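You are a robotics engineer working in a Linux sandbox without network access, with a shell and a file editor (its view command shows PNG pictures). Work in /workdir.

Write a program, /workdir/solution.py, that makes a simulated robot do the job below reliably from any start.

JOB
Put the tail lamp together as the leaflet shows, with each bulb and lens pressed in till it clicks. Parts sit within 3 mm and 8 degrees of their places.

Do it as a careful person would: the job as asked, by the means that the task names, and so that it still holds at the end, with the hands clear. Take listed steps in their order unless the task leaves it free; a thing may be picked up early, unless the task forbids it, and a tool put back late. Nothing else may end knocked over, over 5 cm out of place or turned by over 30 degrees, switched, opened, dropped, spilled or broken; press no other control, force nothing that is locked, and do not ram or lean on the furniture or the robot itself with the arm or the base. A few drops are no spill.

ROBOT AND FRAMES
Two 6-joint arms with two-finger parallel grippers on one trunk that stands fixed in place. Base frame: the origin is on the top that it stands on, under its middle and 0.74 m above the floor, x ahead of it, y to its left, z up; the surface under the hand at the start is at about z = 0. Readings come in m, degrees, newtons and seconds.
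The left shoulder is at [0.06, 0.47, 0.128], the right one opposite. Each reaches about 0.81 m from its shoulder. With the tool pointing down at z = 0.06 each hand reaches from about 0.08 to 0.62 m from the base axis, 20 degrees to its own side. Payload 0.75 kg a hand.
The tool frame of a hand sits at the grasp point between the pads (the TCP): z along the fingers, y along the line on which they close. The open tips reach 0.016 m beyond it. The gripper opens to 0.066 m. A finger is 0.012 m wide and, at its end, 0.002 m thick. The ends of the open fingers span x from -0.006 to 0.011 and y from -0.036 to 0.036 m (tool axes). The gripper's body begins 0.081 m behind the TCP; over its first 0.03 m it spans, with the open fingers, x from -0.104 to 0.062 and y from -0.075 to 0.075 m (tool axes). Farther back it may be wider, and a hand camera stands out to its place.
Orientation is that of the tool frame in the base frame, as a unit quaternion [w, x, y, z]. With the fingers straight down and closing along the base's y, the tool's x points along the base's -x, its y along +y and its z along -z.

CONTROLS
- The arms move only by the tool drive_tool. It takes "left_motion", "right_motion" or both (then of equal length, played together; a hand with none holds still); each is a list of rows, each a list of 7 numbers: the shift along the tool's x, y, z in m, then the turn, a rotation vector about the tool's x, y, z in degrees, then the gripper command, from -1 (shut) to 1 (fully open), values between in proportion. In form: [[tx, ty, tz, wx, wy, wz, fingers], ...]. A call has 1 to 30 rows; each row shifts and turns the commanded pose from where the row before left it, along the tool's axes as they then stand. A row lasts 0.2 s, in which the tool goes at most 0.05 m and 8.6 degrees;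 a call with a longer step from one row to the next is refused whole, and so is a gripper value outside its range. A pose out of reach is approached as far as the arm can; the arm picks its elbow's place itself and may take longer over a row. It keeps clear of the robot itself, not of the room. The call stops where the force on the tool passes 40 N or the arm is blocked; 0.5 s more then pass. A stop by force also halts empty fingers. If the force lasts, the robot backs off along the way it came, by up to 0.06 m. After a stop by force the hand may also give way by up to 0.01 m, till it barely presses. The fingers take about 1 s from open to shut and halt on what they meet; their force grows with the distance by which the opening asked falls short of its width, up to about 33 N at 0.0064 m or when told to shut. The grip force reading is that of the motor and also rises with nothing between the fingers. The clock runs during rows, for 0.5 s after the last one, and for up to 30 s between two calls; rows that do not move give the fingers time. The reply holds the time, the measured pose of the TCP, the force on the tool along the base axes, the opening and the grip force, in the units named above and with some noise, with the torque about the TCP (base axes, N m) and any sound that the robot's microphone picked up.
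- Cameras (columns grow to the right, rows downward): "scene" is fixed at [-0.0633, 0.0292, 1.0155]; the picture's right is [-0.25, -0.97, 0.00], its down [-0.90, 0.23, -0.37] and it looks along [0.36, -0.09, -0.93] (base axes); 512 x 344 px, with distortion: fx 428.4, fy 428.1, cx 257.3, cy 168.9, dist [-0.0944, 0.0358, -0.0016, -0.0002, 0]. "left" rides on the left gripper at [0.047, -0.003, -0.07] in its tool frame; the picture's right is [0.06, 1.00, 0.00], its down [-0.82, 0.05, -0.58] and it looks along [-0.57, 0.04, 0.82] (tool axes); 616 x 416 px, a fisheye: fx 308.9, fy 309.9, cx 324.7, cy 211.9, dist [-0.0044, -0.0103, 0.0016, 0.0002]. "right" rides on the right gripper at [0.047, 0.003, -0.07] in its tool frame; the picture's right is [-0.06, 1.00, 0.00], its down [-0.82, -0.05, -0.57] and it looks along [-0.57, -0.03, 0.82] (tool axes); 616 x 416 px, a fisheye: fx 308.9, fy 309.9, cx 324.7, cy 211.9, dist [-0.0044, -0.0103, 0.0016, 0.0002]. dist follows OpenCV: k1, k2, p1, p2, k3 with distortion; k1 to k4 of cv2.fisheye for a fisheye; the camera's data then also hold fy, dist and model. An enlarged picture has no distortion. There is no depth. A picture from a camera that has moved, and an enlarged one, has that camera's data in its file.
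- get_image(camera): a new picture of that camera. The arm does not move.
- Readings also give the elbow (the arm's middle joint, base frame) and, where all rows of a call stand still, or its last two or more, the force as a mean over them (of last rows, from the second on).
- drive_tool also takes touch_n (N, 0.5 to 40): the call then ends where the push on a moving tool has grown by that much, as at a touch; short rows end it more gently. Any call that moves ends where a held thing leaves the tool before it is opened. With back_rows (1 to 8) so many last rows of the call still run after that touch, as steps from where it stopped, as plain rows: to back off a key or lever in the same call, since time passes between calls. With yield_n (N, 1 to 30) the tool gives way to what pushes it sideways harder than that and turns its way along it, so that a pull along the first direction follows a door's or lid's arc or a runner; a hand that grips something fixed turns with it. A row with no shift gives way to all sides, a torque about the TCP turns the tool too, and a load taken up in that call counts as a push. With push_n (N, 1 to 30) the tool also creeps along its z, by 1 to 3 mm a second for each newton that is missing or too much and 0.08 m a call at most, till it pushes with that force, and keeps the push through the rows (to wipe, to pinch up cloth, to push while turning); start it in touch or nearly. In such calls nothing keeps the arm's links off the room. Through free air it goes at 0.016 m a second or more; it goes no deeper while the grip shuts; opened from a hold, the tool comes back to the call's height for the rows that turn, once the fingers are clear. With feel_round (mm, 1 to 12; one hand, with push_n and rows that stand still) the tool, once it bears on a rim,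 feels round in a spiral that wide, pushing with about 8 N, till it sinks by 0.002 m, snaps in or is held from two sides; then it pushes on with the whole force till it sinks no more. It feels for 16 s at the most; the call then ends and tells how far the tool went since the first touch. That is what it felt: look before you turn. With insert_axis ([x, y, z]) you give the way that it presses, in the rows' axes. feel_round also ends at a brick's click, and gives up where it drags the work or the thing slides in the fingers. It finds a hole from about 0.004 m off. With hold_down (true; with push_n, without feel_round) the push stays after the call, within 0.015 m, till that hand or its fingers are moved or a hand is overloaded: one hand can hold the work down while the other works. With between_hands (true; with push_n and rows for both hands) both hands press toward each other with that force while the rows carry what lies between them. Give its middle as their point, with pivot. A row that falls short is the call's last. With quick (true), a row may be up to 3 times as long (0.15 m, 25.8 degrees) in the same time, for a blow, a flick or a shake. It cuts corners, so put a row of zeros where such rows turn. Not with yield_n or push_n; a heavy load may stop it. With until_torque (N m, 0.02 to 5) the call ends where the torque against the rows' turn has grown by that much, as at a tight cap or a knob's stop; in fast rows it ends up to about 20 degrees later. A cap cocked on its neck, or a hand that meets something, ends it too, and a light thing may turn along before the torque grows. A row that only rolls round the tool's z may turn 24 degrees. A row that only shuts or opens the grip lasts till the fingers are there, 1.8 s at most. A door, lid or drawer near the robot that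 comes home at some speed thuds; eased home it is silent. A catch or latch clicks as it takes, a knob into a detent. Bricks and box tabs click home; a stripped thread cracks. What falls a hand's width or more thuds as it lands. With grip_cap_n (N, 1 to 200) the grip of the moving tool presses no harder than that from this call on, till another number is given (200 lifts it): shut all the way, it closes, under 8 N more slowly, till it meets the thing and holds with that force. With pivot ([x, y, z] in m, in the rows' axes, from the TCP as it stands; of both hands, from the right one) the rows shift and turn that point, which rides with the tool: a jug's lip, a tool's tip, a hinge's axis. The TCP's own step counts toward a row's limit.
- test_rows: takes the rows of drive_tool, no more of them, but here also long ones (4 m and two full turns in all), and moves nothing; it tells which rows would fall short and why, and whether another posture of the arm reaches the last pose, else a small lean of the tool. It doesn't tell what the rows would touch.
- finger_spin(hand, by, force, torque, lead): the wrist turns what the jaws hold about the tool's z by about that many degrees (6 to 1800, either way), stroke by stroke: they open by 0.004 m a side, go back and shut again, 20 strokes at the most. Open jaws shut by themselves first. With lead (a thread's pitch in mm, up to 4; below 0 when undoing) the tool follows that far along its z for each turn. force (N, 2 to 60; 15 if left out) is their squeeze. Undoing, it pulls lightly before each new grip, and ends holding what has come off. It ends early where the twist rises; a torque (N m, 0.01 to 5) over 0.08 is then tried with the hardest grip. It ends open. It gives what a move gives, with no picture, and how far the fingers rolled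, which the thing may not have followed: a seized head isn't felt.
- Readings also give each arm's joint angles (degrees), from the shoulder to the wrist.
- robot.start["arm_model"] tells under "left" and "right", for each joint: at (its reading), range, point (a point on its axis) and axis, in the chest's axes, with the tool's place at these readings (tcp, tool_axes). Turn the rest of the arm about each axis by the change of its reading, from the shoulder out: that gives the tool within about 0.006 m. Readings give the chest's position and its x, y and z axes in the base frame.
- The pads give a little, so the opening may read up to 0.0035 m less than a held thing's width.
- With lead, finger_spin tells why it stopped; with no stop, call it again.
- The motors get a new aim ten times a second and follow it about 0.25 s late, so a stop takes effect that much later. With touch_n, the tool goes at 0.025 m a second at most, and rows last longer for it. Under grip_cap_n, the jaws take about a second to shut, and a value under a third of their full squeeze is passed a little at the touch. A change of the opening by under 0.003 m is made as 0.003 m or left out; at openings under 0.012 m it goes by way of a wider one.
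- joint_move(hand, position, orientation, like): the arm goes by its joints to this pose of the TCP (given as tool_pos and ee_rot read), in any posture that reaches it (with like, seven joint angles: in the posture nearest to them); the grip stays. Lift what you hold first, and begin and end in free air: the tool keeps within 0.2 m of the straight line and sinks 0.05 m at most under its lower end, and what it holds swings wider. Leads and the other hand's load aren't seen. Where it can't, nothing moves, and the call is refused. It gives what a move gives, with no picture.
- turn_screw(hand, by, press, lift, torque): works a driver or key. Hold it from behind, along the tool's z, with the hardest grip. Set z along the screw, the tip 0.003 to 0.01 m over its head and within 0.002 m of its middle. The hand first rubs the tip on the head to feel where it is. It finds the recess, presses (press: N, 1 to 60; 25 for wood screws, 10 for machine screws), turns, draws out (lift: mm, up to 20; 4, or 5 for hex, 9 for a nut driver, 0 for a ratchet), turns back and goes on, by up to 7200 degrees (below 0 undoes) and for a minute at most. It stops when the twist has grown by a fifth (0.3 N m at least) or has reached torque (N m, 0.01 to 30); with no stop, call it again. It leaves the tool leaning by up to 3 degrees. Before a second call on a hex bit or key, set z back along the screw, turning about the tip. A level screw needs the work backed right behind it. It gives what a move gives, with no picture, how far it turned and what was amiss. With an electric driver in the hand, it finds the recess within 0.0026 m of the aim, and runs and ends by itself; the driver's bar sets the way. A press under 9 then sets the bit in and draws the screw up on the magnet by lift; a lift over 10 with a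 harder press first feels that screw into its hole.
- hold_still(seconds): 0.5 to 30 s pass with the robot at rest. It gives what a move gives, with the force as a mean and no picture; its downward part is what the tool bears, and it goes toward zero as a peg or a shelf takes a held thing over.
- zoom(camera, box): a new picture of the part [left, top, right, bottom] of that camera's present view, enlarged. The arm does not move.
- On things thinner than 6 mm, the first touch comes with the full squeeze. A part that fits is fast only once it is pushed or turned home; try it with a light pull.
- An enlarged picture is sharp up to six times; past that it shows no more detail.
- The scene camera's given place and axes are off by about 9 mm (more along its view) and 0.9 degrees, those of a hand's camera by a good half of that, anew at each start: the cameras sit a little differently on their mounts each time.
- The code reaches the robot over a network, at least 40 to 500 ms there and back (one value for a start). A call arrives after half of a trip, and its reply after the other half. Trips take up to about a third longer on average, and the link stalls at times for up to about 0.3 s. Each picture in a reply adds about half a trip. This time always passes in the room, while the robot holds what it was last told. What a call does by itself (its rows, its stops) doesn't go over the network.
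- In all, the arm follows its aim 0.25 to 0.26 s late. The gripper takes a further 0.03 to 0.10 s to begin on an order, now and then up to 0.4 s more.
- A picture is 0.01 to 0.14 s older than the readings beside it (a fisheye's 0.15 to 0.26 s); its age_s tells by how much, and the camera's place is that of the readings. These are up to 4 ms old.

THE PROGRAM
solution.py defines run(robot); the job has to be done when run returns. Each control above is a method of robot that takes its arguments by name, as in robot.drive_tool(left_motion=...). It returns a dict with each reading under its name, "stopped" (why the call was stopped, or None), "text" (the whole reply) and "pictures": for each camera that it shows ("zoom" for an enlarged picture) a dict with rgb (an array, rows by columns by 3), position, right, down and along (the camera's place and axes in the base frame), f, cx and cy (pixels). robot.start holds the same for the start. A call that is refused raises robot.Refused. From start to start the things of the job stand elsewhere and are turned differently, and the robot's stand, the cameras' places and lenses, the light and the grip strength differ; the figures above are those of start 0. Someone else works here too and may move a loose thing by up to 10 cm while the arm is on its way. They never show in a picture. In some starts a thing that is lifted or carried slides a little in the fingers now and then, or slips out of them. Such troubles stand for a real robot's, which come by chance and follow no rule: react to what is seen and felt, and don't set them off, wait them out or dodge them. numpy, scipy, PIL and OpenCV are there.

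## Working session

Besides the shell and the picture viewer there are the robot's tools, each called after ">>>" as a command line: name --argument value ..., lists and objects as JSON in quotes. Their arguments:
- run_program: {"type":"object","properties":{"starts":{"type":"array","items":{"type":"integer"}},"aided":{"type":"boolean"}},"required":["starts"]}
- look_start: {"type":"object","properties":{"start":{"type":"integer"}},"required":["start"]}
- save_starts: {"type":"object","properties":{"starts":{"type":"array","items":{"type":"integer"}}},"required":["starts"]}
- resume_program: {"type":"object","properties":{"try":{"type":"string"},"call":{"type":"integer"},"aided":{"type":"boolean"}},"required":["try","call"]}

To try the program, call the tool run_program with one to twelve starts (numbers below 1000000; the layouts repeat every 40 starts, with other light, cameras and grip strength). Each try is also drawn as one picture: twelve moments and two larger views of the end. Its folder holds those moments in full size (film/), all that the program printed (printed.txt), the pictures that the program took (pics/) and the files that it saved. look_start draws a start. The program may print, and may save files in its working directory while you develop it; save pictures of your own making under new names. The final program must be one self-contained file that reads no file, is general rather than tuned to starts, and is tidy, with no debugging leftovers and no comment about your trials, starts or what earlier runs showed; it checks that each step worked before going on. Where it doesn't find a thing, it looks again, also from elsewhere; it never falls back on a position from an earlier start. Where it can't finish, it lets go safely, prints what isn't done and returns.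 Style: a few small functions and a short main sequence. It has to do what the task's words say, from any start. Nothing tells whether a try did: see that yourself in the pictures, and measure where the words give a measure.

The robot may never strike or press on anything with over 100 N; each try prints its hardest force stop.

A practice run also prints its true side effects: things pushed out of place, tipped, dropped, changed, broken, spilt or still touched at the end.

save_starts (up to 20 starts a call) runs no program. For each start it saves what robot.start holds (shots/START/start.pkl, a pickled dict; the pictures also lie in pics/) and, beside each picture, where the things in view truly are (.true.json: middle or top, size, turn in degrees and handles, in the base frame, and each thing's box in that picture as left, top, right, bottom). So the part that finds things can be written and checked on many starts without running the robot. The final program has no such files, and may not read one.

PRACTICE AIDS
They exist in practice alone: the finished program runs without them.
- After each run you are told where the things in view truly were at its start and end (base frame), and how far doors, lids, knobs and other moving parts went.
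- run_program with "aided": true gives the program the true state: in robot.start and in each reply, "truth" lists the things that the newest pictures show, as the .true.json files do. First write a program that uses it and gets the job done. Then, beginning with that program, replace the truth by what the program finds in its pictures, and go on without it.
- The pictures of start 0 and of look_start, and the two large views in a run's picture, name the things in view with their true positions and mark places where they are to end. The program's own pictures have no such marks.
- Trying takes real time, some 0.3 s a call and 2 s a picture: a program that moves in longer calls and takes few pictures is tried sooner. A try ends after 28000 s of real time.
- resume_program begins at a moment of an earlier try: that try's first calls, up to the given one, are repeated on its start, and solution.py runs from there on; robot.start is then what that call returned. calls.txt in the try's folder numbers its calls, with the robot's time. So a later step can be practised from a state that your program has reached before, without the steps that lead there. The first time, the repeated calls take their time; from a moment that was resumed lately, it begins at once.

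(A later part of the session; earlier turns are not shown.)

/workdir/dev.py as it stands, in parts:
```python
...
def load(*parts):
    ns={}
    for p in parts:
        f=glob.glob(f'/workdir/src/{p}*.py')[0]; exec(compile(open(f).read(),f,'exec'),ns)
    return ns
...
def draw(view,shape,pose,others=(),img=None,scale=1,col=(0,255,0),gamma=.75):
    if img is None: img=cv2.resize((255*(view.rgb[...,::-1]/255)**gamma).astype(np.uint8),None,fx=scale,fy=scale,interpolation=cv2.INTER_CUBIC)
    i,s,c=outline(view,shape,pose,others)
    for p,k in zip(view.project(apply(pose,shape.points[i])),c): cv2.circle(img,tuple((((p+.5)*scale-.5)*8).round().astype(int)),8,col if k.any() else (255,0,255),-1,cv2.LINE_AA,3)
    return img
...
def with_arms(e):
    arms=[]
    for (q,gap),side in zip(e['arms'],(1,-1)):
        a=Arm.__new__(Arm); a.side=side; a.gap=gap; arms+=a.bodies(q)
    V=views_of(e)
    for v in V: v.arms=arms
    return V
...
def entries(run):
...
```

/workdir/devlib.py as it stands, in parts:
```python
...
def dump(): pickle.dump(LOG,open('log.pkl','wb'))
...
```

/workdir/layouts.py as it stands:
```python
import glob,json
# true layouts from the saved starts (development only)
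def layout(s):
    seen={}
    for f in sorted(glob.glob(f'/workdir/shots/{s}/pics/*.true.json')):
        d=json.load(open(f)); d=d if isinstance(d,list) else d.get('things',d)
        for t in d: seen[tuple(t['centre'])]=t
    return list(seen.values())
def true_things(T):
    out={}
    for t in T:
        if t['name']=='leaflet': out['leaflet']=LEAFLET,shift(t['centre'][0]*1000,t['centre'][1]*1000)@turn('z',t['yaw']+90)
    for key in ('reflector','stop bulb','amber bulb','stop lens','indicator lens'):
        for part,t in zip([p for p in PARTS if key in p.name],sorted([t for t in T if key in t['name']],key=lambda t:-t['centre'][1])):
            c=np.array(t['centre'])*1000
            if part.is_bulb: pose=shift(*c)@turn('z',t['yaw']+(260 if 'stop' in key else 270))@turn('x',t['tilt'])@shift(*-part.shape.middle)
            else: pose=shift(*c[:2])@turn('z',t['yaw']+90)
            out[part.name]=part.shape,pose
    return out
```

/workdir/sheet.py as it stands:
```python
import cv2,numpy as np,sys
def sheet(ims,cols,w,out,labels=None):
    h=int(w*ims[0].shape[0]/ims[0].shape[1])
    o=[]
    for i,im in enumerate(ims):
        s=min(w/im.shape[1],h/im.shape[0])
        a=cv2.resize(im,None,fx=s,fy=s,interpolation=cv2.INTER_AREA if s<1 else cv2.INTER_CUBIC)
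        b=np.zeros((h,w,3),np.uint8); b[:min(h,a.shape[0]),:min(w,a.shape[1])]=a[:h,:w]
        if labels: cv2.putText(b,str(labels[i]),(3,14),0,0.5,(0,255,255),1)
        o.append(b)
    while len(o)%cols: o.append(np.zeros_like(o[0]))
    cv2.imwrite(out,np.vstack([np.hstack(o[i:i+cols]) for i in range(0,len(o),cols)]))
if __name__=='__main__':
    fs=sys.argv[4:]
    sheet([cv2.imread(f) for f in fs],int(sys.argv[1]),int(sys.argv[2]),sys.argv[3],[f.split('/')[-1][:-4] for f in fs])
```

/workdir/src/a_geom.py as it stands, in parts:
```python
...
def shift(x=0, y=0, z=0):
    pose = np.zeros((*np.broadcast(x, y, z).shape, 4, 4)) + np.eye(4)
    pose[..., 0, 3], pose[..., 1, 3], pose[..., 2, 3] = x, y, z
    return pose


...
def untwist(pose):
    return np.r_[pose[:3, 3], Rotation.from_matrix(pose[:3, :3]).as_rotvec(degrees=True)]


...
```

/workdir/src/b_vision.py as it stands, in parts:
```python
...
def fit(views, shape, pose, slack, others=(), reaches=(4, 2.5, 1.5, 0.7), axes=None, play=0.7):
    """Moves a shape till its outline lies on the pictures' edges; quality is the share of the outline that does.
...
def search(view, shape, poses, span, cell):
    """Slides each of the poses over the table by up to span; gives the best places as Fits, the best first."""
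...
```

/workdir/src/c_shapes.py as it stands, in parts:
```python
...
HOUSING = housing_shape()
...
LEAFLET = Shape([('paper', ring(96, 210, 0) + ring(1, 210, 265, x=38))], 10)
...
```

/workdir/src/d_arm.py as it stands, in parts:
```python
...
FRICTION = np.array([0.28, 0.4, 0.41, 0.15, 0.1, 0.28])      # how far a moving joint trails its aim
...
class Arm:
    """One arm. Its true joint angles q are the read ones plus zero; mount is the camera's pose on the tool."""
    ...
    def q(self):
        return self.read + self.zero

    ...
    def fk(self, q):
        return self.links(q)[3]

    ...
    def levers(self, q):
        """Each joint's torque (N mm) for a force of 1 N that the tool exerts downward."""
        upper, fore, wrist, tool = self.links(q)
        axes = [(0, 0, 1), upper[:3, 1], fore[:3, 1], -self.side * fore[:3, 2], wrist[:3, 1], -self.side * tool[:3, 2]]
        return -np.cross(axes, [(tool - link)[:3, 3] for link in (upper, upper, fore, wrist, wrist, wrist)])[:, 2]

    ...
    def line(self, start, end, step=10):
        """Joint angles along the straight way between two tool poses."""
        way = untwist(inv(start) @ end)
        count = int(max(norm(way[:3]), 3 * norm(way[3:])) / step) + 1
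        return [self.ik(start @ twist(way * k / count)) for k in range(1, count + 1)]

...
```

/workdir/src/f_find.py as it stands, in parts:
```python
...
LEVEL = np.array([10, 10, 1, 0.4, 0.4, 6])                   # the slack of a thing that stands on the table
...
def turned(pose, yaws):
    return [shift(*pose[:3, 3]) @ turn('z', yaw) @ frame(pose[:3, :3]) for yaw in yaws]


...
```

```bash
cd /workdir && grep -v tile runs/015_start53/log.txt | cut -c1-200; for s in runs/015_*; do grep calibrated $s/log.txt | tail -1 | sed 's/.*\] \[/[/' | tr '\n' ' '; grep 's housing' $s/log.txt | awk '{printf "%s ",$5}'; grep mount $s/log.txt | awk '{printf "m%s ",$5}'; echo; done; cat > t23.py <<'E'
import os; os.environ['PARTS']='a b c d'
from dev import *
for run in sorted(glob.glob('/workdir/runs/015_*')):
    L=entries(run)
    for name,side in (('left',1),('right',-1)):
        a=Arm.__new__(Arm); a.side=side
        M=[e for e in L if e['tag'][:2]==('moved',name)][1:]
        if len(M)<10: continue
        err=np.array([e['read']-e['goal'] for e in M]); drag=np.array([e['drag'] for e in M]); lev=np.array([a.levers(e['read']) for e in M])
        tip=np.array([(a.fk(e['read'])-a.fk(e['goal']))[:3,3] for e in M])
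        out=[]
        for j in range(6):
            A=np.c_[np.ones(len(M)),drag[:,j]]; c=np.linalg.lstsq(A,err[:,j],rcond=None)[0]; out.append(f'{c[0]:5.2f} {c[1]:5.2f} ({(err[:,j]-A@c).std():.2f})')
        print(run[-2:],name[0],' | '.join(out),tip.mean(0).round(1),tip.std(0).round(1))
E
python3 t23.py
```

```text
0 0s truth
3 4s mount left 0.87 [ 0.1 -3.8  0.2 -0.1  0.3  0.4]
6 9s mount right 0.69 [-0.6  4.4  8.2 -0.1 -0.3 -0.2]
13 9s whole
14 9s scene housing 0.89000446 [323.6  30.7  -0.2   0.1  -0.   -0.2]
16 18s housing left 0.75650924 [  6.9 -14.    3.   -1.1  -3.7   2.2]
16 18s calibrated [ -0.   -0.3   0.4   2.7   2.5   0.    0.    0.   -0.   -0.    0.1  -0.    0.    0.   -0.    0.   -0.    0.   -0.    0.   -0.   -0.    0.   -0.  304.1  24.6   1.8] [0.  0.  0.  0.  0
18 23s housing left 0.75407135 [-2.4 -1.9 -1.8 -0.   0.3 -0.3]
18 23s calibrated [  0.    0.4  -0.6   2.7   2.4  -0.3   0.1  -0.2  -0.2  -0.1   0.3   0.    0.    0.   -0.    0.   -0.   -0.   -0.    0.   -0.   -0.    0.   -0.  305.4  19.    1.3] [0.1 0.7 0.8 1.2 0
20 30s housing left 0.7412574 [-3.4 -1.7 -0.8 -0.9 -0.8  0.3]
20 30s calibrated [  0.    0.2  -0.3   3.1   2.9  -2.5   0.4  -0.1  -0.2  -0.    0.    0.1  -0.    0.    0.    0.    0.   -0.    0.    0.   -0.   -0.    0.    0.  298.9  20.5  -0.8] [0.7 0.3 1.1 0.9 1
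[1.1 1.2 2.1 1.2 1.7 0.5] 0.6619713 0.8198397 0.7953329 0.8257348 0.8655399 0.61029583 0.6695342 0.83951586 0.7745055 0.73442316 m0.87 m0.93 
[0.8 0.6 1.1 0.8 1.8 0.4] 0.7164979 0.75241506 0.72232455 0.7707335 0.7040969 0.72692925 0.6961654 0.75973254 0.8308718 0.8530147 m0.86 m0.93 
[0.9 0.8 1.6 0.7 0.7 0.4] 0.79488266 0.7612719 0.7168686 0.70320785 0.8571307 0.74911505 0.83703893 0.8085708 0.7755803 0.73285633 m0.87 m0.93 
[0.6 0.7 0.8 1.2 1.6 0.6] 0.7733642 0.8026841 0.7525967 0.7940711 0.83051735 0.7910246 0.68339914 0.7679277 0.7982077 0.7044887 m0.94 m0.98 
[0.7 5.4 3.  2.5 3.4 2.8] 0.68848836 0.71855295 0.6883363 0.58191544 0.82811826 0.6985781 0.67487216 0.82301515 0.6330357 0.7200525 m0.95 m0.86 
[1.3 1.8 1.  1.3 0.7 0.3] 0.7586192 0.7207484 0.7049797 0.7446142 0.6752863 0.7766215 0.8202717 0.7461422 0.712871 0.82314414 m0.88 m0.92 
[1.1 1.2 2.  1.3 2.3 0.4] 0.67718446 0.7587057 0.69500303 0.73444873 0.8380889 0.7709994 0.7592496 0.8112239 0.7676641 0.7288785 m0.98 m0.95 
[1.  0.5 1.2 1.2 0.7 0.3] 0.8884254 0.7463822 0.74958247 0.8140953 0.79896235 0.7853601 0.7656693 0.7887687 0.77902514 0.7195727 m0.91 m0.91 
[3.6 4.  2.3 1.3 1.2 1. ] 0.83749604 0.6559315 0.83227384 0.6385775 0.760348 0.6670948 0.7916209 0.8095251 0.7802555 0.7056514 m0.89 m0.97 
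[0.7 0.3 1.1 0.9 1.2 0.6] 0.75650924 0.75407135 0.7412574 m0.87 m0.69 
[1.9 2.9 1.5 0.9 1.7 3.5] 0.7534531 0.8280149 0.727944 0.81422025 0.86363363 0.81965065 0.7096362 0.74849045 0.7196847 0.70099485 m0.92 m0.97 
[0.7 1.6 1.2 0.7 1.1 0.2] 0.7347003 0.7730482 0.8486345 0.77791846 0.79866844 0.71908236 0.78139997 0.75302523 0.7391662 0.8065143 m0.98 m0.82 
42 l  0.05  0.00 (0.14) |  0.27 -0.27 (0.32) | -0.10 -0.18 (0.43) | -0.11 -0.06 (0.18) | -0.04 -0.08 (0.26) |  0.09 -0.00 (0.12) [ 0.3 -0.5 -2.7] [1.3 1.2 2.7]
42 r -0.00  0.01 (0.12) |  0.23 -0.15 (0.25) | -0.25  0.01 (0.30) | -0.21 -0.01 (0.21) |  0.00  0.07 (0.29) | -0.14 -0.12 (0.20) [ 0.6  0.1 -1.5] [1.2 1.  2.9]
44 l  0.05 -0.01 (0.14) |  0.21 -0.24 (0.20) | -0.14 -0.09 (0.38) | -0.16 -0.00 (0.21) | -0.03 -0.02 (0.27) |  0.00 -0.07 (0.20) [ 0.1 -0.5 -1.7] [1.  1.  2.8]
44 r  0.05 -0.01 (0.13) |  0.15 -0.16 (0.18) | -0.31 -0.13 (0.20) | -0.13 -0.08 (0.21) |  0.03 -0.03 (0.21) |  0.05 -0.07 (0.16) [ 0.4  1.  -0.2] [1.1 0.8 1.8]
45 l -0.03 -0.05 (0.10) |  0.19 -0.29 (0.24) | -0.11 -0.08 (0.30) | -0.14 -0.11 (0.19) |  0.05 -0.01 (0.20) | -0.01 -0.09 (0.12) [ 0.7  0.3 -1.6] [1.  1.  2.5]
45 r  0.08  0.02 (0.15) |  0.13 -0.31 (0.48) | -0.05 -0.10 (0.83) | -0.13  0.00 (0.19) | -0.08  0.02 (0.45) | -0.01 -0.08 (0.20) [-0.2  0.5 -2.3] [1.3 0.9 3.5]
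46 l  0.04 -0.08 (0.09) |  0.24 -0.22 (0.24) | -0.20 -0.08 (0.27) | -0.16 -0.04 (0.19) |  0.02 -0.00 (0.27) |  0.01 -0.08 (0.17) [ 0.4 -0.3 -1.8] [0.8 0.8 2.4]
46 r  0.08  0.01 (0.11) | -0.09 -0.53 (0.80) |  0.48 -0.63 (1.59) | -0.14 -0.11 (0.21) | -0.24 -0.19 (0.84) |  0.02 -0.15 (0.17) [-0.2  0.4 -2.1] [1.2 0.9 3.6]
48 l -0.03  0.02 (0.11) |  0.27 -0.28 (0.26) | -0.29 -0.16 (0.33) | -0.09 -0.17 (0.21) |  0.16 -0.02 (0.28) |  0.01 -0.06 (0.20) [ 0.6 -0.1 -1.4] [1.  0.9 2.8]
48 r -0.00 -0.02 (0.12) |  0.12 -0.15 (0.81) |  0.27 -0.45 (1.21) | -0.11 -0.07 (0.20) | -0.16 -0.14 (0.61) | -0.02 -0.08 (0.16) [ 0.4  0.  -3. ] [1.3 0.7 3.5]
49 l -0.02  0.02 (0.09) |  0.19 -0.28 (0.23) |  0.03 -0.16 (0.32) | -0.14 -0.02 (0.20) | -0.07 -0.05 (0.20) | -0.02 -0.08 (0.12) [ 0.5  0.2 -2.5] [1.  0.6 2.6]
49 r  0.02 -0.01 (0.14) |  0.16 -0.20 (0.18) | -0.07 -0.04 (0.25) | -0.09 -0.00 (0.19) | -0.09 -0.05 (0.20) | -0.03 -0.11 (0.20) [ 0.3  0.2 -1.6] [1.  0.8 2.2]
50 l  0.01  0.00 (0.10) |  0.25 -0.26 (0.25) | -0.19 -0.13 (0.21) | -0.16 -0.07 (0.20) |  0.01 -0.05 (0.19) | -0.01 -0.07 (0.14) [ 0.6 -0.2 -1.8] [0.9 0.8 2.5]
50 r  0.07  0.02 (0.08) |  0.16 -0.42 (0.47) |  0.16 -0.60 (0.71) | -0.11 -0.08 (0.18) | -0.14 -0.14 (0.46) |  0.04 -0.08 (0.15) [ 0.3  0.9 -3.2] [1.1 0.7 3.8]
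51 l -0.00 -0.04 (0.13) |  0.31 -0.22 (0.25) | -0.25 -0.10 (0.35) | -0.09 -0.13 (0.19) |  0.06 -0.01 (0.30) |  0.02 -0.11 (0.17) [ 0.8 -0.4 -2.1] [1.2 1.1 2.8]
51 r  0.05  0.02 (0.09) |  0.04 -0.34 (0.86) |  0.26 -0.73 (1.19) | -0.12 -0.12 (0.21) | -0.16 -0.24 (0.67) |  0.02 -0.05 (0.17) [ 0.3  0.3 -2.5] [1.4 0.8 3.9]
52 l  0.03 -0.08 (0.15) |  0.23 -0.21 (0.23) | -0.14 -0.11 (0.28) | -0.13 -0.06 (0.19) | -0.12 -0.02 (0.21) |  0.02 -0.04 (0.15) [ 0.9 -0.5 -2. ] [1.2 0.9 2.6]
52 r  0.03  0.00 (0.09) |  0.13 -0.30 (0.41) |  0.09 -0.21 (0.67) | -0.12 -0.05 (0.22) | -0.13 -0.01 (0.39) |  0.01 -0.08 (0.16) [ 0.1  0.1 -2.9] [1.1 0.8 3.5]
54 l  0.07  0.00 (0.15) |  0.16 -0.22 (0.26) | -0.16 -0.18 (0.34) | -0.16 -0.12 (0.18) |  0.08  0.00 (0.24) |  0.04 -0.12 (0.17) [ 0.1 -0.3 -0.9] [1.2 0.9 2.1]
54 r  0.07 -0.03 (0.13) |  0.10 -0.26 (0.30) |  0.00 -0.27 (0.30) | -0.21 -0.09 (0.25) | -0.11  0.02 (0.20) | -0.01 -0.14 (0.26) [ 0.2  0.3 -1.7] [1.3 0.8 2.8]
55 l  0.03 -0.02 (0.13) |  0.23 -0.35 (0.38) | -0.09 -0.21 (0.52) | -0.11 -0.00 (0.16) | -0.03 -0.11 (0.29) | -0.00 -0.01 (0.21) [ 0.4 -0.5 -2.6] [1.2 0.7 3.2]
55 r  0.03 -0.07 (0.11) |  0.15 -0.12 (0.17) | -0.25 -0.06 (0.22) | -0.10 -0.07 (0.22) | -0.03 -0.03 (0.21) |  0.01 -0.05 (0.21) [ 0.5  0.9 -0.3] [0.9 0.8 1.4]
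```

```bash
cd /workdir && cat > t24.py <<'E'
import os; os.environ['PARTS']='a b c d'
from dev import *
L=entries('015_start'+sys.argv[1]); name=sys.argv[2]; a=Arm.__new__(Arm); a.side=1 if name=='left' else -1
M=[e for e in L if e['tag'][:2]==('moved',name)][1:]; last=M[0]
for e in M:
    print(e['goal'].round(0),(e['goal']-last['read'])[[1,2,4]].round(1),'err',(e['read']-e['goal'])[[1,2,4]].round(2),'aim-read',(e['aim']-e['read'])[[1,2,4]].round(2),'tip',(a.fk(e['read'])-a.fk(e['goal']))[:3,3].round(1)); last=e
E
python3 t24.py 46 right;  python3 t24.py 46 left | tail -28
```

```text
[ 65.  38.  40.  -0. 102.  65.] [-0.5  0.5 -0.1] err [ 0.52 -0.49  0.13] aim-read [-1.38 -0.19 -0.13] tip [-3.2  2.9 -2.2]
[ 51.  13.  96.  19.  56. -48.] [-25.4  56.6 -46.1] err [ 0.56 -0.39 -0.16] aim-read [-1.32 -0.39  0.16] tip [ 1.4  2.  -2.1]
[ 74.  45.  38. -17.  97. 146.] [ 31.7 -57.1  40.2] err [ 0.03 -0.28  0.32] aim-read [-0.94 -0.41 -0.32] tip [-1.9  0.4  1. ]
[ 72.  21.  86. -26.  69. -99.] [-23.9  47.4 -28.1] err [ 0.81 -0.4   0.1 ] aim-read [-1.6  -0.32 -0.1 ] tip [-0.7  1.7 -4.9]
[ 62.  54.  22.   5. 105. -30.] [ 31.8 -63.5  36.3] err [-0.83  1.4  -0.53] aim-read [-0.11 -2.07  0.53] tip [-0.1 -1.4  1. ]
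[  2. -16.  90.   5.  91.  -5.] [-68.5  67.3 -13.9] err [-0.16 -0.25  0.1 ] aim-read [-0.37 -0.54 -0.1 ] tip [-0.5  1.6  2.3]
[ 61.  48.  32.   5. 100.  58.] [ 63.8 -57.8   9.2] err [-1.33  2.41 -1.21] aim-read [ 0.41 -3.1   1.21] tip [-2.6 -1.3  0.5]
[ 61.  56.  12.   5. 113.  58.] [  8.9 -23.1  14.4] err [-4.19  8.19 -4.14] aim-read [ 3.27 -8.83  4.14] tip [-1.4 -1.1  0.6]
[ 61.  49.  31.   5. 101.  58.] [-2.8 11.2 -8.3] err [ 0.37  1.12 -0.89] aim-read [-1.29 -1.8   0.89] tip [-0.5  0.4 -9.4]
[ 61.  49.  32.   5. 100.  58.] [-0.5 -0.4  0.3] err [ 0.65 -0.47  0.36] aim-read [-1.57 -0.21 -0.36] tip [-0.2  0.1 -4. ]
[ 61.  48.  32.   5. 100.  58.] [-0.9  0.7 -0.4] err [ 0.73 -0.85  0.58] aim-read [-1.65  0.17 -0.58] tip [-0.3  0.4 -2.7]
[61. 47. 35.  5. 99. 58.] [-1.9  3.4 -2. ] err [ 0.97 -0.22  0.34] aim-read [-1.88 -0.47 -0.34] tip [-1.7  0.2 -8.2]
[61. 48. 34.  5. 99. 58.] [-0.3 -0.9  0.1] err [ 0.23  0.31 -0.16] aim-read [-1.15 -0.99  0.16] tip [-1.   0.2 -3.9]
[ 61.  48.  33.   5. 100.  58.] [ 0.1 -1.1  0.6] err [-0.2   0.55 -0.24] aim-read [-0.72 -1.23  0.24] tip [-1.4 -0.  -0.9]
[ 61.  56.  12.   5. 113.  58.] [  7.8 -21.6  13.7] err [-2.67  5.02 -2.46] aim-read [ 1.75 -5.66  2.46] tip [-1.8 -0.2  1.5]
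[ 61.  49.  31.   5. 101.  58.] [-4.  13.8 -9.7] err [ 0.22  1.35 -0.92] aim-read [-1.14 -2.03  0.92] tip [-0.2 -0.2 -9.1]
[ 61.  49.  31.   5. 101.  58.] [ 0.1 -1.4  0.6] err [ 0.24 -0.82  0.61] aim-read [-1.16  0.14 -0.61] tip [ 0.3 -0.2  1.9]
[ 61.  49.  31.   5. 100.  58.] [-0.5  1.7 -1.2] err [ 0.75 -0.59  0.03] aim-read [-1.67 -0.09 -0.03] tip [ 0.9  1.1 -4.3]
[ 61.  49.  32.   5. 100.  58.] [-1.   0.8  0. ] err [ 0.4   0.97 -0.52] aim-read [-1.32 -1.66  0.52] tip [-1.  -0.4 -8.9]
[ 61.  50.  30.   5. 101.  58.] [ 0.2 -2.5  1.4] err [-0.14  0.26 -0.05] aim-read [-0.78 -0.94  0.05] tip [ 0.2 -0.7  0. ]
[ 61.  49.  32.   5. 100.  58.] [-0.6  1.6 -1.1] err [ 0.41  1.   -0.77] aim-read [-1.33 -1.69  0.77] tip [-0.9  0.4 -9.2]
[45. 32. 79. 65. 66. 77.] [-17.5  45.7 -33. ] err [ 0.71 -0.41  0.09] aim-read [-1.59 -0.34 -0.09] tip [ 2.6 -0.6 -5.5]
[44. 31. 75. 63. 69. 81.] [-1.8 -3.2  2.8] err [ 0.73 -0.25 -0.09] aim-read [-1.62 -0.52  0.09] tip [ 0.9  0.8 -6.4]
[44. 33. 78. 65. 67. 77.] [ 1.2  2.9 -2.3] err [-0.04 -0.3   0.3 ] aim-read [-0.84 -0.46 -0.3 ] tip [-0.7 -0.1  1.1]
[44. 32. 77. 65. 67. 77.] [-0.1  0.2 -0.2] err [-0.02 -0.05 -0.05] aim-read [-0.87 -0.7   0.05] tip [-0.6  0.2 -0.5]
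[44. 33. 78. 65. 67. 77.] [ 0.1  0.1 -0. ] err [ 0.07 -0.29  0.35] aim-read [-0.95 -0.46 -0.35] tip [-0.6 -0.1  0.4]
[44. 32. 78. 65. 67. 77.] [-0.3  0.4 -0.2] err [ 0.09 -0.23 -0.27] aim-read [-0.98 -0.51  0.27] tip [ 1.4  0.3 -0.9]
[43. 33. 78. 65. 67. 76.] [0.2 0.5 0.3] err [-0.1  -0.34  0.1 ] aim-read [-0.78 -0.4  -0.1 ] tip [-0.4  0.6  1.8]
[44. 33. 77. 65. 67. 76.] [ 0.9 -0.7 -0.1] err [-0.03  0.07 -0.21] aim-read [-0.86 -0.82  0.21] tip [ 0.8 -0.6 -1.1]
[45. 30. 76. 64. 68. 81.] [-3.6 -0.5  1.2] err [ 0.65 -0.31 -0.05] aim-read [-1.53 -0.46  0.05] tip [ 0.7  0.8 -5.6]
[45. 32. 79. 65. 65. 76.] [ 1.3  3.  -2.3] err [ 0.02 -0.71  0.24] aim-read [-0.9  -0.04 -0.24] tip [0.  0.8 1.9]
[45. 31. 79. 65. 65. 76.] [-0.2  0.9 -0.3] err [ 0.21 -0.33 -0.18] aim-read [-1.1  -0.42  0.18] tip [ 0.6  1.  -1.2]
[45. 31. 79. 65. 65. 76.] [-0.2  0.4  0.1] err [ 0.24 -0.43  0.25] aim-read [-1.12 -0.32 -0.25] tip [ 0.3  0.3 -0.7]
[45. 31. 80. 66. 65. 76.] [-0.4  0.9 -0.5] err [ 0.36 -0.89  0.4 ] aim-read [-1.24  0.13 -0.4 ] tip [1.6 0.7 0.4]
[45. 31. 80. 66. 65. 76.] [-0.5  1.4 -0.5] err [ 0.51 -0.6   0.12] aim-read [-1.39 -0.15 -0.12] tip [ 0.7  1.4 -1.9]
[45. 32. 80. 66. 65. 76.] [-0.2  0.1  0.1] err [ 0.14  0.05 -0.13] aim-read [-1.02 -0.8   0.13] tip [-0.6  0.3 -2. ]
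[  2. -16.  90.   5.  91.  -5.] [-47.2  10.4  25.7] err [ 0.15 -0.56  0.21] aim-read [-0.68 -0.23 -0.21] tip [0.8 1.4 2.3]
[58. 30. 65.  4. 84. 60.] [-0.7  1.1 -0.5] err [ 0.7  -0.79  0.45] aim-read [-1.52  0.1  -0.45] tip [ 1.  -1.2 -2. ]
[58. 30. 65.  4. 84. 60.] [-1.   1.2 -0.5] err [ 0.98 -0.6   0.29] aim-read [-1.8  -0.09 -0.29] tip [ 0.9 -1.1 -5.5]
[58. 30. 65.  4. 84. 60.] [-1.   0.4 -0.1] err [ 0.9  -0.33  0.09] aim-read [-1.72 -0.36 -0.09] tip [ 0.4 -1.  -6.2]
[59. 30. 65.  4. 84. 60.] [-1.   0.6 -0.3] err [ 0.88 -0.22  0.1 ] aim-read [-1.7  -0.47 -0.1 ] tip [ 0.9 -0.1 -6.6]
[58. 30. 65.  4. 84. 60.] [-0.8  0.1 -0.1] err [ 0.79 -0.2   0.17] aim-read [-1.62 -0.49 -0.17] tip [-0.  -0.3 -5.9]
[59. 31. 59.  4. 90. 60.] [-0.  -6.5  5.7] err [-0.09  0.12 -0.38] aim-read [-0.73 -0.81  0.38] tip [ 0.7 -0.6  0.2]
[59. 31. 64.  4. 85. 60.] [ 0.3  5.2 -5.2] err [0.02 0.01 0.07] aim-read [-0.85 -0.7  -0.07] tip [ 0.5  0.6 -0.3]
[59. 30. 64.  4. 84. 60.] [-0.5  0.5 -0.1] err [ 0.49 -0.51  0.12] aim-read [-1.32 -0.18 -0.12] tip [ 0.9 -1.3 -1.7]
[59. 30. 64.  4. 85. 60.] [-0.4  0.4 -0.1] err [ 0.45 -0.49  0.41] aim-read [-1.28 -0.2  -0.41] tip [ 0.  -0.6 -1.5]
[59. 30. 64.  4. 84. 60.] [-0.6  0.7 -0.4] err [ 0.6  -0.67  0.45] aim-read [-1.42 -0.02 -0.45] tip [ 0.7 -0.9 -1.8]
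[59. 31. 63.  4. 85. 60.] [ 0.1 -0.4 -0.1] err [ 0.17 -0.24  0.36] aim-read [-1.   -0.44 -0.36] tip [-1.1 -0.3 -0.2]
[59. 31. 63.  4. 85. 60.] [-0.  -0.2 -0.1] err [-0.05  0.21 -0.35] aim-read [-0.78 -0.9   0.35] tip [-0.3 -0.6 -0.6]
[40. 31. 80. 61. 80. 70.] [-0.  17.  -5.3] err [ 0.38 -0.21 -0.02] aim-read [-1.16 -0.41  0.02] tip [ 0.9  0.1 -3. ]
[40. 30. 77. 60. 82. 74.] [-2.  -3.2  2.4] err [ 0.68  0.09 -0.14] aim-read [-1.47 -0.73  0.14] tip [ 1.6  1.2 -8. ]
[40. 31. 79. 61. 79. 70.] [ 1.3  2.6 -2.5] err [ 0.03 -0.15  0.03] aim-read [-0.82 -0.48 -0.03] tip [ 0.7  0.8 -0.9]
[40. 32. 79. 61. 79. 70.] [ 0.3 -0.2 -0.1] err [ 0.11 -0.12 -0.1 ] aim-read [-0.9  -0.51  0.1 ] tip [ 1.9  0.7 -1.1]
[41. 32. 79. 61. 79. 70.] [ 0.1 -0.2  0.1] err [-0.03  0.13 -0.23] aim-read [-0.77 -0.76  0.23] tip [ 0.9  0.6 -1.2]
[40. 32. 79. 61. 79. 70.] [ 0.1 -0.1  0.2] err [-0.06  0.12 -0.29] aim-read [-0.74 -0.75  0.29] tip [ 0.9  0.4 -0.9]
[40. 32. 79. 61. 79. 70.] [-0.  -0.1  0.5] err [ 0.06 -0.31  0.05] aim-read [-0.86 -0.32 -0.05] tip [ 0.5 -0.1 -0.1]
[40. 32. 79. 61. 79. 70.] [-0.3  0.9 -0.2] err [ 0.25 -0.01 -0.33] aim-read [-1.04 -0.62  0.33] tip [ 1.  -0.  -3.4]
[40. 30. 76. 60. 83. 74.] [-2.2 -3.6  3.9] err [ 0.61 -0.08 -0.04] aim-read [-1.4  -0.57  0.04] tip [-0.6 -0.5 -6.4]
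[40. 32. 79. 60. 80. 70.] [ 1.3  2.8 -2.6] err [ 0.2  -0.34 -0.  ] aim-read [-1.   -0.29  0.  ] tip [ 0.4 -0.6 -1.1]
[40. 32. 78. 60. 80. 71.] [ 0.1 -0.  -0.1] err [ 0.06  0.02 -0.1 ] aim-read [-0.85 -0.65  0.1 ] tip [ 0.8  0.9 -1.9]
[40. 32. 78. 60. 80. 70.] [ 0.   0.2 -0. ] err [ 0.03 -0.12  0.05] aim-read [-0.83 -0.51 -0.05] tip [ 0.5  0.5 -0.5]
[40. 32. 79. 61. 80. 70.] [-0.3  0.7 -0.3] err [ 0.16  0.11 -0.31] aim-read [-0.95 -0.74  0.31] tip [ 1.6  0.7 -2.8]
[40. 32. 79. 61. 79. 70.] [-0.1  0.2  0.2] err [ 0.15 -0.1  -0.02] aim-read [-0.94 -0.52  0.02] tip [ 0.3  0.4 -1.8]
[40. 32. 80. 61. 79. 69.] [-0.3  0.4  0.1] err [ 0.37 -0.26  0.02] aim-read [-1.16 -0.37 -0.02] tip [-0.1 -0.2 -3.3]
[  3. -15.  90.   4.  89.  -1.] [-47.3  10.8   9.7] err [ 0.01  0.06 -0.07] aim-read [-0.54 -0.85  0.07] tip [-0.  -1.6 -0.4]
```

```bash
cd /workdir && cat > t25.py <<'E'
import os; os.environ['PARTS']='a b c d'
from dev import *
D=[]
for run in sorted(glob.glob('/workdir/runs/015_*')):
    L=entries(run)
    for name,side in (('left',1),('right',-1)):
        a=Arm.__new__(Arm); a.side=side
        M=[e for e in L if e['tag'][:2]==('moved',name)]
        for p,e in zip(M,M[1:]):
            if e['goal'][2]<24 or p['goal'][2]<24: continue
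            D.append(dict(run=run[-2:]+name[0],lag=e['aim']+FRICTION*e['drag']-e['read'],moved=e['read']-p['read'],drag=e['drag'],lev=a.levers(e['read']),q=e['read'],want=e['goal']-p['read']))
pickle.dump(D,open('land.pkl','wb'))
G=lambda k:np.array([d[k] for d in D]); lag,mv,drag,lev,run,want=map(G,'lag moved drag lev run want'.split())
for j in range(6):
  for lo,hi in((.25,1.5),(1.5,8),(8,200)):
    k=(abs(mv[:,j])>lo)&(abs(mv[:,j])<hi)&(np.sign(mv[:,j])==drag[:,j]); s=np.sign(mv[k,j]); l=lev[k,j]/1000
    A=np.c_[np.ones(k.sum()),l,s,s*abs(l)] if j in (1,2) else np.c_[np.ones(k.sum()),s]
    c=np.linalg.lstsq(A,lag[k,j],rcond=None)[0]; print(j,lo,k.sum(),c.round(2),(lag[k,j]-A@c).std().round(2),'lever',l.mean().round(2),l.std().round(2))
import matplotlib; matplotlib.use('Agg'); import matplotlib.pyplot as plt
f,ax=plt.subplots(2,3,figsize=(16,9))
for j,x in enumerate(ax.flat): x.scatter(np.arcsinh(mv[:,j]*3),lag[:,j],c=abs(lev[:,j]) if j in(1,2,4) else drag[:,j],s=8); x.grid(); x.set_ylim(-2.6 if j in(1,2) else -1,.6 if j in (1,2) else 1)
plt.tight_layout(); plt.savefig('v/a.png',dpi=80)
E
python3 t25.py
```

```text
0 0.25 106 [-0.02  0.29] 0.09 lever 0.0 0.0
0 1.5 24 [-0.01  0.29] 0.1 lever 0.0 0.0
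0 8 155 [-0.1  0.2] 0.2 lever 0.0 0.0
1 0.25 148 [-0.41 -1.61  0.4   0.63] 0.21 lever 0.52 0.03
1 1.5 31 [ 0.88 -4.17  0.34  0.58] 0.12 lever 0.48 0.05
1 8 172 [ 0.3  -2.86 -0.17  1.95] 0.28 lever 0.46 0.08
2 0.25 195 [ 0.03 -1.86  0.06  1.31] 0.33 lever 0.3 0.02
2 1.5 156 [-0.43 -0.18  0.71 -0.8 ] 0.36 lever 0.3 0.02
2 8 182 [-0.22 -1.15  0.8  -0.51] 0.49 lever 0.31 0.03
3 0.25 101 [0.25 0.09] 0.25 lever -0.1 0.07
3 1.5 62 [0.27 0.08] 0.2 lever -0.1 0.07
3 8 123 [0.09 0.25] 0.2 lever -0.02 0.07
4 0.25 153 [0.01 0.04] 0.24 lever -0.01 0.02
4 1.5 172 [0.01 0.14] 0.26 lever -0.02 0.03
4 8 141 [-0.01  0.09] 0.33 lever 0.02 0.03
5 0.25 125 [-0.02  0.24] 0.16 lever -0.0 0.0
5 1.5 91 [-0.05  0.34] 0.2 lever -0.0 0.0
5 8 158 [-0.07  0.46] 0.23 lever 0.0 0.0Traceback (most recent call last):
  File "/workdir/t25.py", line 19, in <module>
    import matplotlib; matplotlib.use('Agg'); import matplotlib.pyplot as plt
    ^^^^^^^^^^^^^^^^^
ModuleNotFoundError: No module named 'matplotlib'
```

```bash
cd /workdir && cat > t26.py <<'E'
import pickle,numpy as np,cv2
D=pickle.load(open('land.pkl','rb'))
G=lambda k:np.array([d[k] for d in D]); lag,mv,drag,lev,run,want,q=map(G,'lag moved drag lev run want q'.split())
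def scatter(x,y,c,xr,yr,title,W=520,H=400):
    im=np.full((H,W,3),255,np.uint8); f=lambda x,y:(int((x-xr[0])/(xr[1]-xr[0])*W),int(H-(y-yr[0])/(yr[1]-yr[0])*H))
    for t in np.arange(np.ceil(yr[0]*2)/2,yr[1],.5): cv2.line(im,f(xr[0],t),f(xr[1],t),(220,220,220)); cv2.putText(im,str(t),f(xr[0],t),0,.4,(0,0,0))
    for t in np.arange(np.ceil(xr[0]),xr[1],1): cv2.line(im,f(t,yr[0]),f(t,yr[1]),(220,220,220) if t else (0,0,0))
    col=cv2.applyColorMap((255*(c-c.min())/(np.ptp(c)+1e-9)).astype(np.uint8)[:,None],cv2.COLORMAP_JET)[:,0]
    for a,b,k in zip(x,y,col): cv2.circle(im,f(a,b),2,k.tolist(),-1)
    cv2.putText(im,title,(60,15),0,.5,(0,0,0)); return im
if __name__=='__main__':
  ims=[scatter(np.arcsinh(mv[:,j]*3),lag[:,j],lev[:,j] if j in(1,2,3,4) else drag[:,j],(-6,6),(-2.6,.6) if j in(1,2) else (-1.2,1.2),f'joint {j+1}: lag vs asinh(3*moved)') for j in range(6)]
  cv2.imwrite('v/a.png',np.vstack([np.hstack(ims[:3]),np.hstack(ims[3:])]))
E
python3 t26.py
```

```text
(no output)
```

View /workdir/v/a.png

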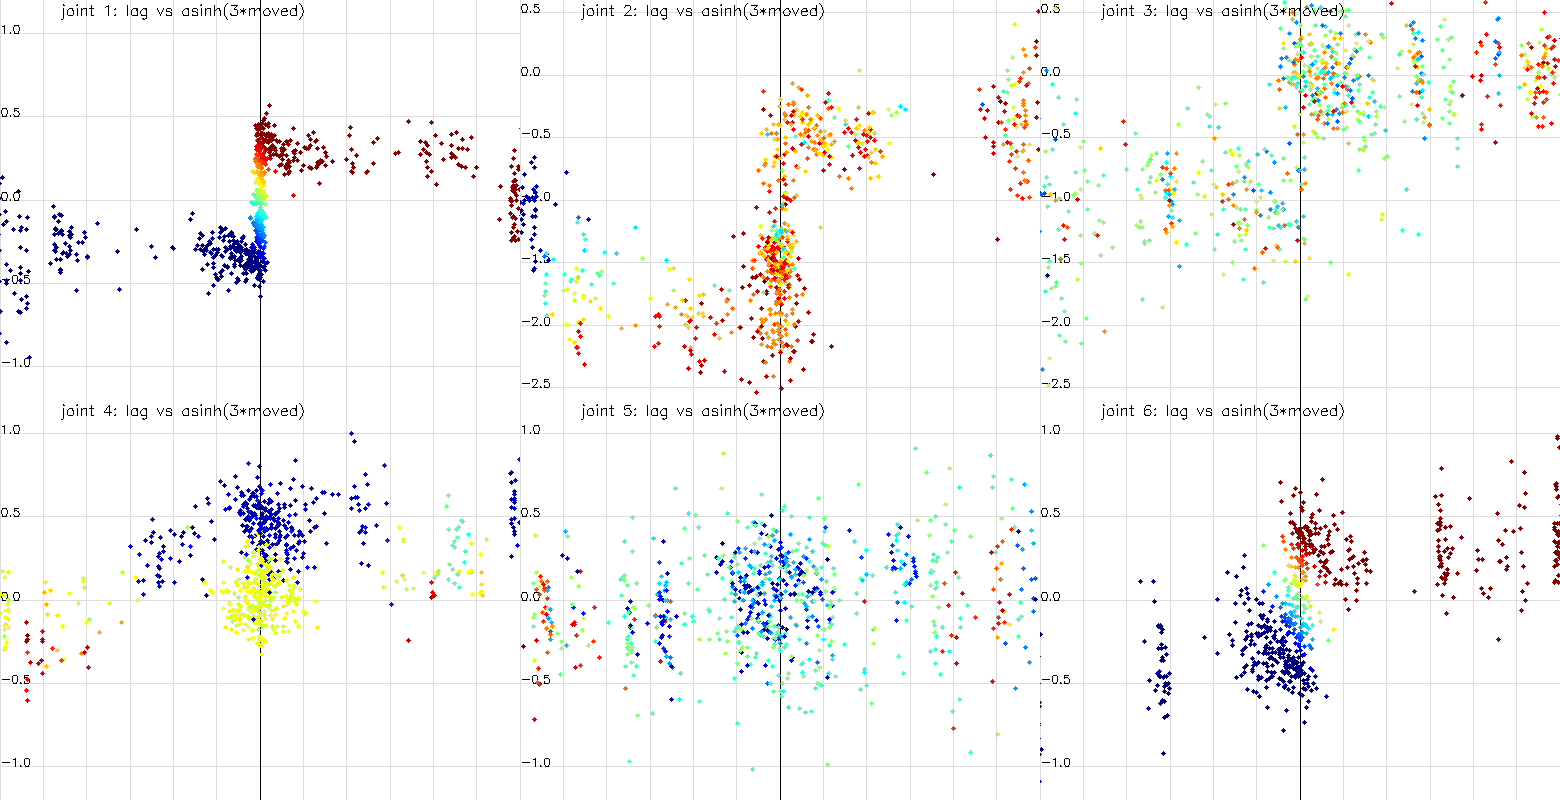

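```bash
cd /workdir && cat > t27.py <<'E'
from t26 import *
np.set_printoptions(precision=2,suppress=True,linewidth=170)
R=np.full(lag.shape,np.nan)
for j in range(6):
    k=(abs(mv[:,j])>.3)&(abs(mv[:,j])<15)&(np.sign(mv[:,j])==drag[:,j])&(q[:,2]>35); s=np.sign(mv[k,j]); l=lev[k,j]/1000
    for A,n in ((np.c_[l,s],'l s'),(np.c_[np.ones(k.sum()),l,s],'1 l s')):
        c=np.linalg.lstsq(A,lag[k,j],rcond=1e-3)[0]; r=lag[k,j]-A@c
        per=[r[(run[k]==u)&(s==d)].mean() for u in set(run) for d in(-1,1) if ((run[k]==u)&(s==d)).sum()>2]
        wi=[r[(run[k]==u)&(s==d)].std(ddof=1) for u in set(run) for d in(-1,1) if ((run[k]==u)&(s==d)).sum()>2]
        print(j+1,n,k.sum(),c,'res',r.std().round(2),'between',np.std(per).round(2),'within',np.mean(wi).round(2))
E
python3 t27.py; for s in 48 52 54; do grep 's housing\|calibrated' runs/015_start$s/log.txt | sed 's/calibrated.*\] \[/cal [/' | cut -c1-100 | paste - - ; echo; done
```

```text
1 l s 138 [0.   0.29] res 0.09 between 0.06 within 0.08
1 1 l s 138 [-0.02  0.    0.29] res 0.09 between 0.06 within 0.08
2 l s 167 [-2.36  0.69] res 0.17 between 0.11 within 0.14
2 1 l s 167 [ 0.23 -2.8   0.69] res 0.17 between 0.12 within 0.14
3 l s 308 [-1.65  0.46] res 0.32 between 0.14 within 0.27
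3 1 l s 308 [-0.55  0.14  0.47] res 0.31 between 0.15 within 0.26
4 l s 158 [-2.58  0.1 ] res 0.17 between 0.07 within 0.16
4 1 l s 158 [ 0.05 -2.27  0.1 ] res 0.16 between 0.07 within 0.15
5 l s 295 [-1.67  0.09] res 0.25 between 0.09 within 0.23
5 1 l s 295 [-0.03 -2.15  0.09] res 0.25 between 0.09 within 0.23
6 l s 196 [0.   0.28] res 0.19 between 0.1 within 0.18
6 1 l s 196 [-0.03  0.    0.28] res 0.19 between 0.1 within 0.18
16 16s housing left 0.68848836 [  7.6 -20.    0.    0.    0.    0. ]	16 16s cal [0. 0. 0. 0. 0. 0.]
18 21s housing left 0.71855295 [-10.    7.5   0.    0.    0.    0. ]	18 21s cal [0.5 0.5 2.  0.4 0.1 0.3]
20 28s housing left 0.6883363 [-11.6 -11.    0.    0.    0.    0. ]	20 28s cal [3.9 6.3 1.9 3.  1.5 0.1]
23 37s housing left 0.58191544 [ -7.7 -12.4   0.    0.    0.   -3. ]	23 37s cal [ 0.7 10.5  2.   1.6  3.6  4.9]
25 42s housing left 0.82811826 [-4.7  1.2  1.3 -0.3 -1.7  0.1]	25 42s cal [1.9 8.4 2.9 1.8 5.  4.5]
28 51s housing right 0.6985781 [ 6.6  1.9 -0.4 -1.9 -1.6 -0.1]	28 51s cal [1.6 7.6 2.8 1.8 4.5 4.1]
30 56s housing right 0.67487216 [-3.1  0.3 -2.5 -0.7 -0.7  0.2]	30 56s cal [1.3 7.  2.7 1.7 4.3 3.8]
32 64s housing right 0.82301515 [ 0.9 -3.1 -0.   0.  -0.3 -0. ]	32 64s cal [1.1 6.4 2.7 1.7 4.  3.5]
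35 74s housing right 0.6330357 [-0.8 -0.5 -2.2 -0.9  0.5 -0.3]	35 74s cal [0.7 5.8 3.  2.2 3.6 3.1]
37 80s housing right 0.7200525 [ 2.   1.2  0.8 -0.   0.2  0.2]	37 80s cal [0.7 5.4 3.  2.5 3.4 2.8]

16 17s housing left 0.83749604 [ 5.   7.5  0.   0.   0.  -3. ]	16 17s cal [0. 0. 0. 0. 0. 0.]
18 21s housing left 0.6559315 [ 5.   0.3  0.   0.   0.  -0. ]	18 21s cal [0.6 0.3 0.6 0.6 0.4 0.1]
20 28s housing left 0.83227384 [ 4.3  7.9  0.   0.   0.  -0. ]	20 28s cal [4.  1.9 1.1 2.1 0.7 0.6]
23 38s housing left 0.6385775 [-7.8  7.2  0.   0.   0.   0. ]	23 38s cal [5.5 5.  1.3 2.2 0.6 0.3]
25 43s housing left 0.760348 [ 5.2 -7.3  0.   0.   0.  -0. ]	25 43s cal [5.3 5.5 2.4 1.6 0.9 0.6]
28 52s housing right 0.6670948 [ 0.1 24.5  4.9  4.3  0.5 -0.6]	28 52s cal [4.9 5.  2.2 1.5 0.9 0.5]
30 57s housing right 0.7916209 [-2.8  4.9  0.6  1.   0.3 -0. ]	30 57s cal [4.6 4.7 2.1 1.6 1.3 0.5]
32 64s housing right 0.8095251 [-2.3 -0.5  0.9  1.1  0.5  0.1]	32 64s cal [4.1 4.3 2.1 1.5 0.9 0.8]
35 75s housing right 0.7802555 [-0.4  0.6  2.1  0.6 -0.2 -0. ]	35 75s cal [3.6 3.8 2.4 1.3 1.4 0.8]
37 80s housing right 0.7056514 [1.3 3.3 0.7 0.3 0.6 0.3]	37 80s cal [3.6 4.  2.3 1.3 1.2 1. ]

16 16s housing left 0.7534531 [-4.1 11.  -0.1 -0.4  1.3 -2. ]	16 16s cal [0.  0.  0.  0.  0.1 0. ]
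18 21s housing left 0.8280149 [-3.2 -2.  -0.1 -0.6 -0.4  0.3]	18 21s cal [0.3 0.7 0.3 1.  0.7 0.2]
20 28s housing left 0.727944 [-0.7  4.3 -1.9 -0.5  0.7  0. ]	20 28s cal [0.4 0.5 1.7 1.6 1.2 0. ]
23 38s housing left 0.81422025 [ 0.2  0.4  1.6 -0.3 -0.2 -0.1]	23 38s cal [0.6 1.1 1.8 0.9 1.4 0.1]
25 43s housing left 0.86363363 [-0.1  1.   0.4  0.   0.4 -0.3]	25 43s cal [0.9 1.3 1.8 0.7 1.4 0.6]
28 52s housing right 0.81965065 [ 2.5 -0.   0.   0.   0.  -3. ]	28 52s cal [0.8 1.2 1.6 0.6 1.3 0.5]
30 57s housing right 0.7096362 [-5.  -2.5  0.   0.   0.   3. ]	30 57s cal [0.8 1.1 1.6 0.6 1.2 4.8]
32 64s housing right 0.74849045 [-5.  5.  0.  0.  0. -0.]	32 64s cal [1.8 1.4 1.6 1.4 1.2 4. ]
35 73s housing right 0.7196847 [-4.9  5.1  0.   0.   0.   0. ]	35 73s cal [2.1 2.5 1.5 1.  1.7 3.7]
37 78s housing right 0.70099485 [0.  2.5 0.  0.  0.  0. ]	37 78s cal [1.9 2.9 1.5 0.9 1.7 3.5]
```

```bash
cd /workdir && grep mount runs/015_start{48,52,54,53}/log.txt; cat > t28.py <<'E'
import os; os.environ['PARTS']='a b c d e f g'
from dev import *
exec(open('layouts.py').read())
ims=[];lab=[]
for run in sorted(glob.glob('/workdir/runs/015_*')):
    L=entries(run); T=L[0]['data']; tl=true_things(T)['leaflet'][1]
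    e=[e for e in L if e['tag'][0]=='whole'][0]; v=with_arms(e)[0]
    H=[e for e in L if e['tag'][0]=='calibrated'][-1]['things']['housing']
    e=[e for e in L if e['tag'][0]=='scene housing'][0]; w=with_arms(e)[0]
    # scene camera correction by the housing
    f=fit([w],HOUSING,e['pose'],LEVEL,reaches=(3,2,1.2)); off=(H-f.pose)[:3,3]; v.pose=shift(*off)@v.pose
    t0=time.time(); c=search(v,LEAFLET,turned(shift(H[0,3]+240,0),range(-24,25,3)),200,4)
    g=fit([v],LEAFLET,c[0].pose,LEVEL,reaches=(12,8,5,3))
    print(run[-2:],off.round(),[(round(float(x.quality),2),untwist(inv(tl)@x.pose)[[0,1,5]].round().tolist()) for x in c[:2]],round(g.quality,2),untwist(inv(tl)@g.pose)[[0,1,5]].round(),round(time.time()-t0,1))
    ims.append(cv2.resize(draw(v,LEAFLET,g.pose),(400,400)))
sheet(ims,4,400,'v/a.png',[str(i) for i in range(12)])
E
python3 t28.py
```

```text
runs/015_start48/log.txt:3 3s mount left 0.95 [-0.8  5.1 -7.3  0.2  0.4  0.7]
runs/015_start48/log.txt:6 8s mount right 0.86 [-2.6  5.4  4.9 -0.3 -0.2  0.3]
runs/015_start52/log.txt:3 4s mount left 0.89 [ -4.3   3.8 -10.   -0.4  -0.2  -0. ]
runs/015_start52/log.txt:6 9s mount right 0.97 [-3.5  3.3 -4.2 -0.3 -0.3  0.4]
runs/015_start54/log.txt:3 4s mount left 0.92 [ 0.7  4.9 -1.7 -0.1  0.2 -0. ]
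runs/015_start54/log.txt:6 8s mount right 0.97 [  0.4   0.4 -11.8   0.2  -0.5  -0.3]
runs/015_start53/log.txt:3 4s mount left 0.87 [ 0.1 -3.8  0.2 -0.1  0.3  0.4]
runs/015_start53/log.txt:6 9s mount right 0.69 [-0.6  4.4  8.2 -0.1 -0.3 -0.2]
42 [-16.   8.  -0.] [(0.76, [15.0, 2.0, 1.0]), (0.33, [83.0, -1.0, 1.0])] 0.45 [10.  1. -1.] 0.5
44 [11. -6.  0.] [(0.77, [-2.0, -2.0, -3.0]), (0.35, [67.0, -15.0, -0.0])] 0.63 [ 7. -2. -1.] 0.5
45 [ -9. -22.  -0.] [(0.66, [8.0, -3.0, 3.0]), (0.34, [56.0, 21.0, -9.0])] 0.38 [ 9. -6. -1.] 0.6
46 [-6.  9.  0.] [(0.73, [-1.0, 4.0, 2.0]), (0.43, [67.0, -25.0, 11.0])] 0.46 [-0.  5. -0.] 0.5
48 [  9. -21.   0.] [(0.73, [19.0, -2.0, -3.0]), (0.28, [-32.0, -13.0, 24.0])] 0.43 [20. -2.  0.] 0.6
49 [ 0. 14. -0.] [(0.94, [-0.0, -1.0, 0.0]), (0.39, [-100.0, 35.0, 0.0])] 0.64 [7. 1. 0.] 0.4
50 [14.  4.  0.] [(0.6, [2.0, -3.0, 2.0]), (0.5, [29.0, 6.0, 14.0])] 0.4 [4. 7. 1.] 0.5
51 [-2.  4. -0.] [(0.73, [9.0, 0.0, 2.0]), (0.33, [81.0, -9.0, 2.0])] 0.51 [8. 2. 0.] 0.5
52 [ 7. 15.  0.] [(0.7, [3.0, -6.0, 6.0]), (0.31, [79.0, 18.0, 3.0])] 0.44 [ 5. -4.  2.] 0.6
53 [-25. -10.   0.] [(0.84, [-11.0, -11.0, -3.0]), (0.38, [62.0, -7.0, 0.0])] 0.53 [-15. -10.  -0.] 0.5
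54 [10. 18. -0.] [(0.51, [10.0, 2.0, 8.0]), (0.49, [-19.0, 7.0, 11.0])] 0.46 [10.  7. -0.] 0.6
55 [-4.  6. -0.] [(0.63, [-2.0, 6.0, 0.0]), (0.41, [-62.0, -14.0, -6.0])] 0.55 [-0.  7.  0.] 0.6
```

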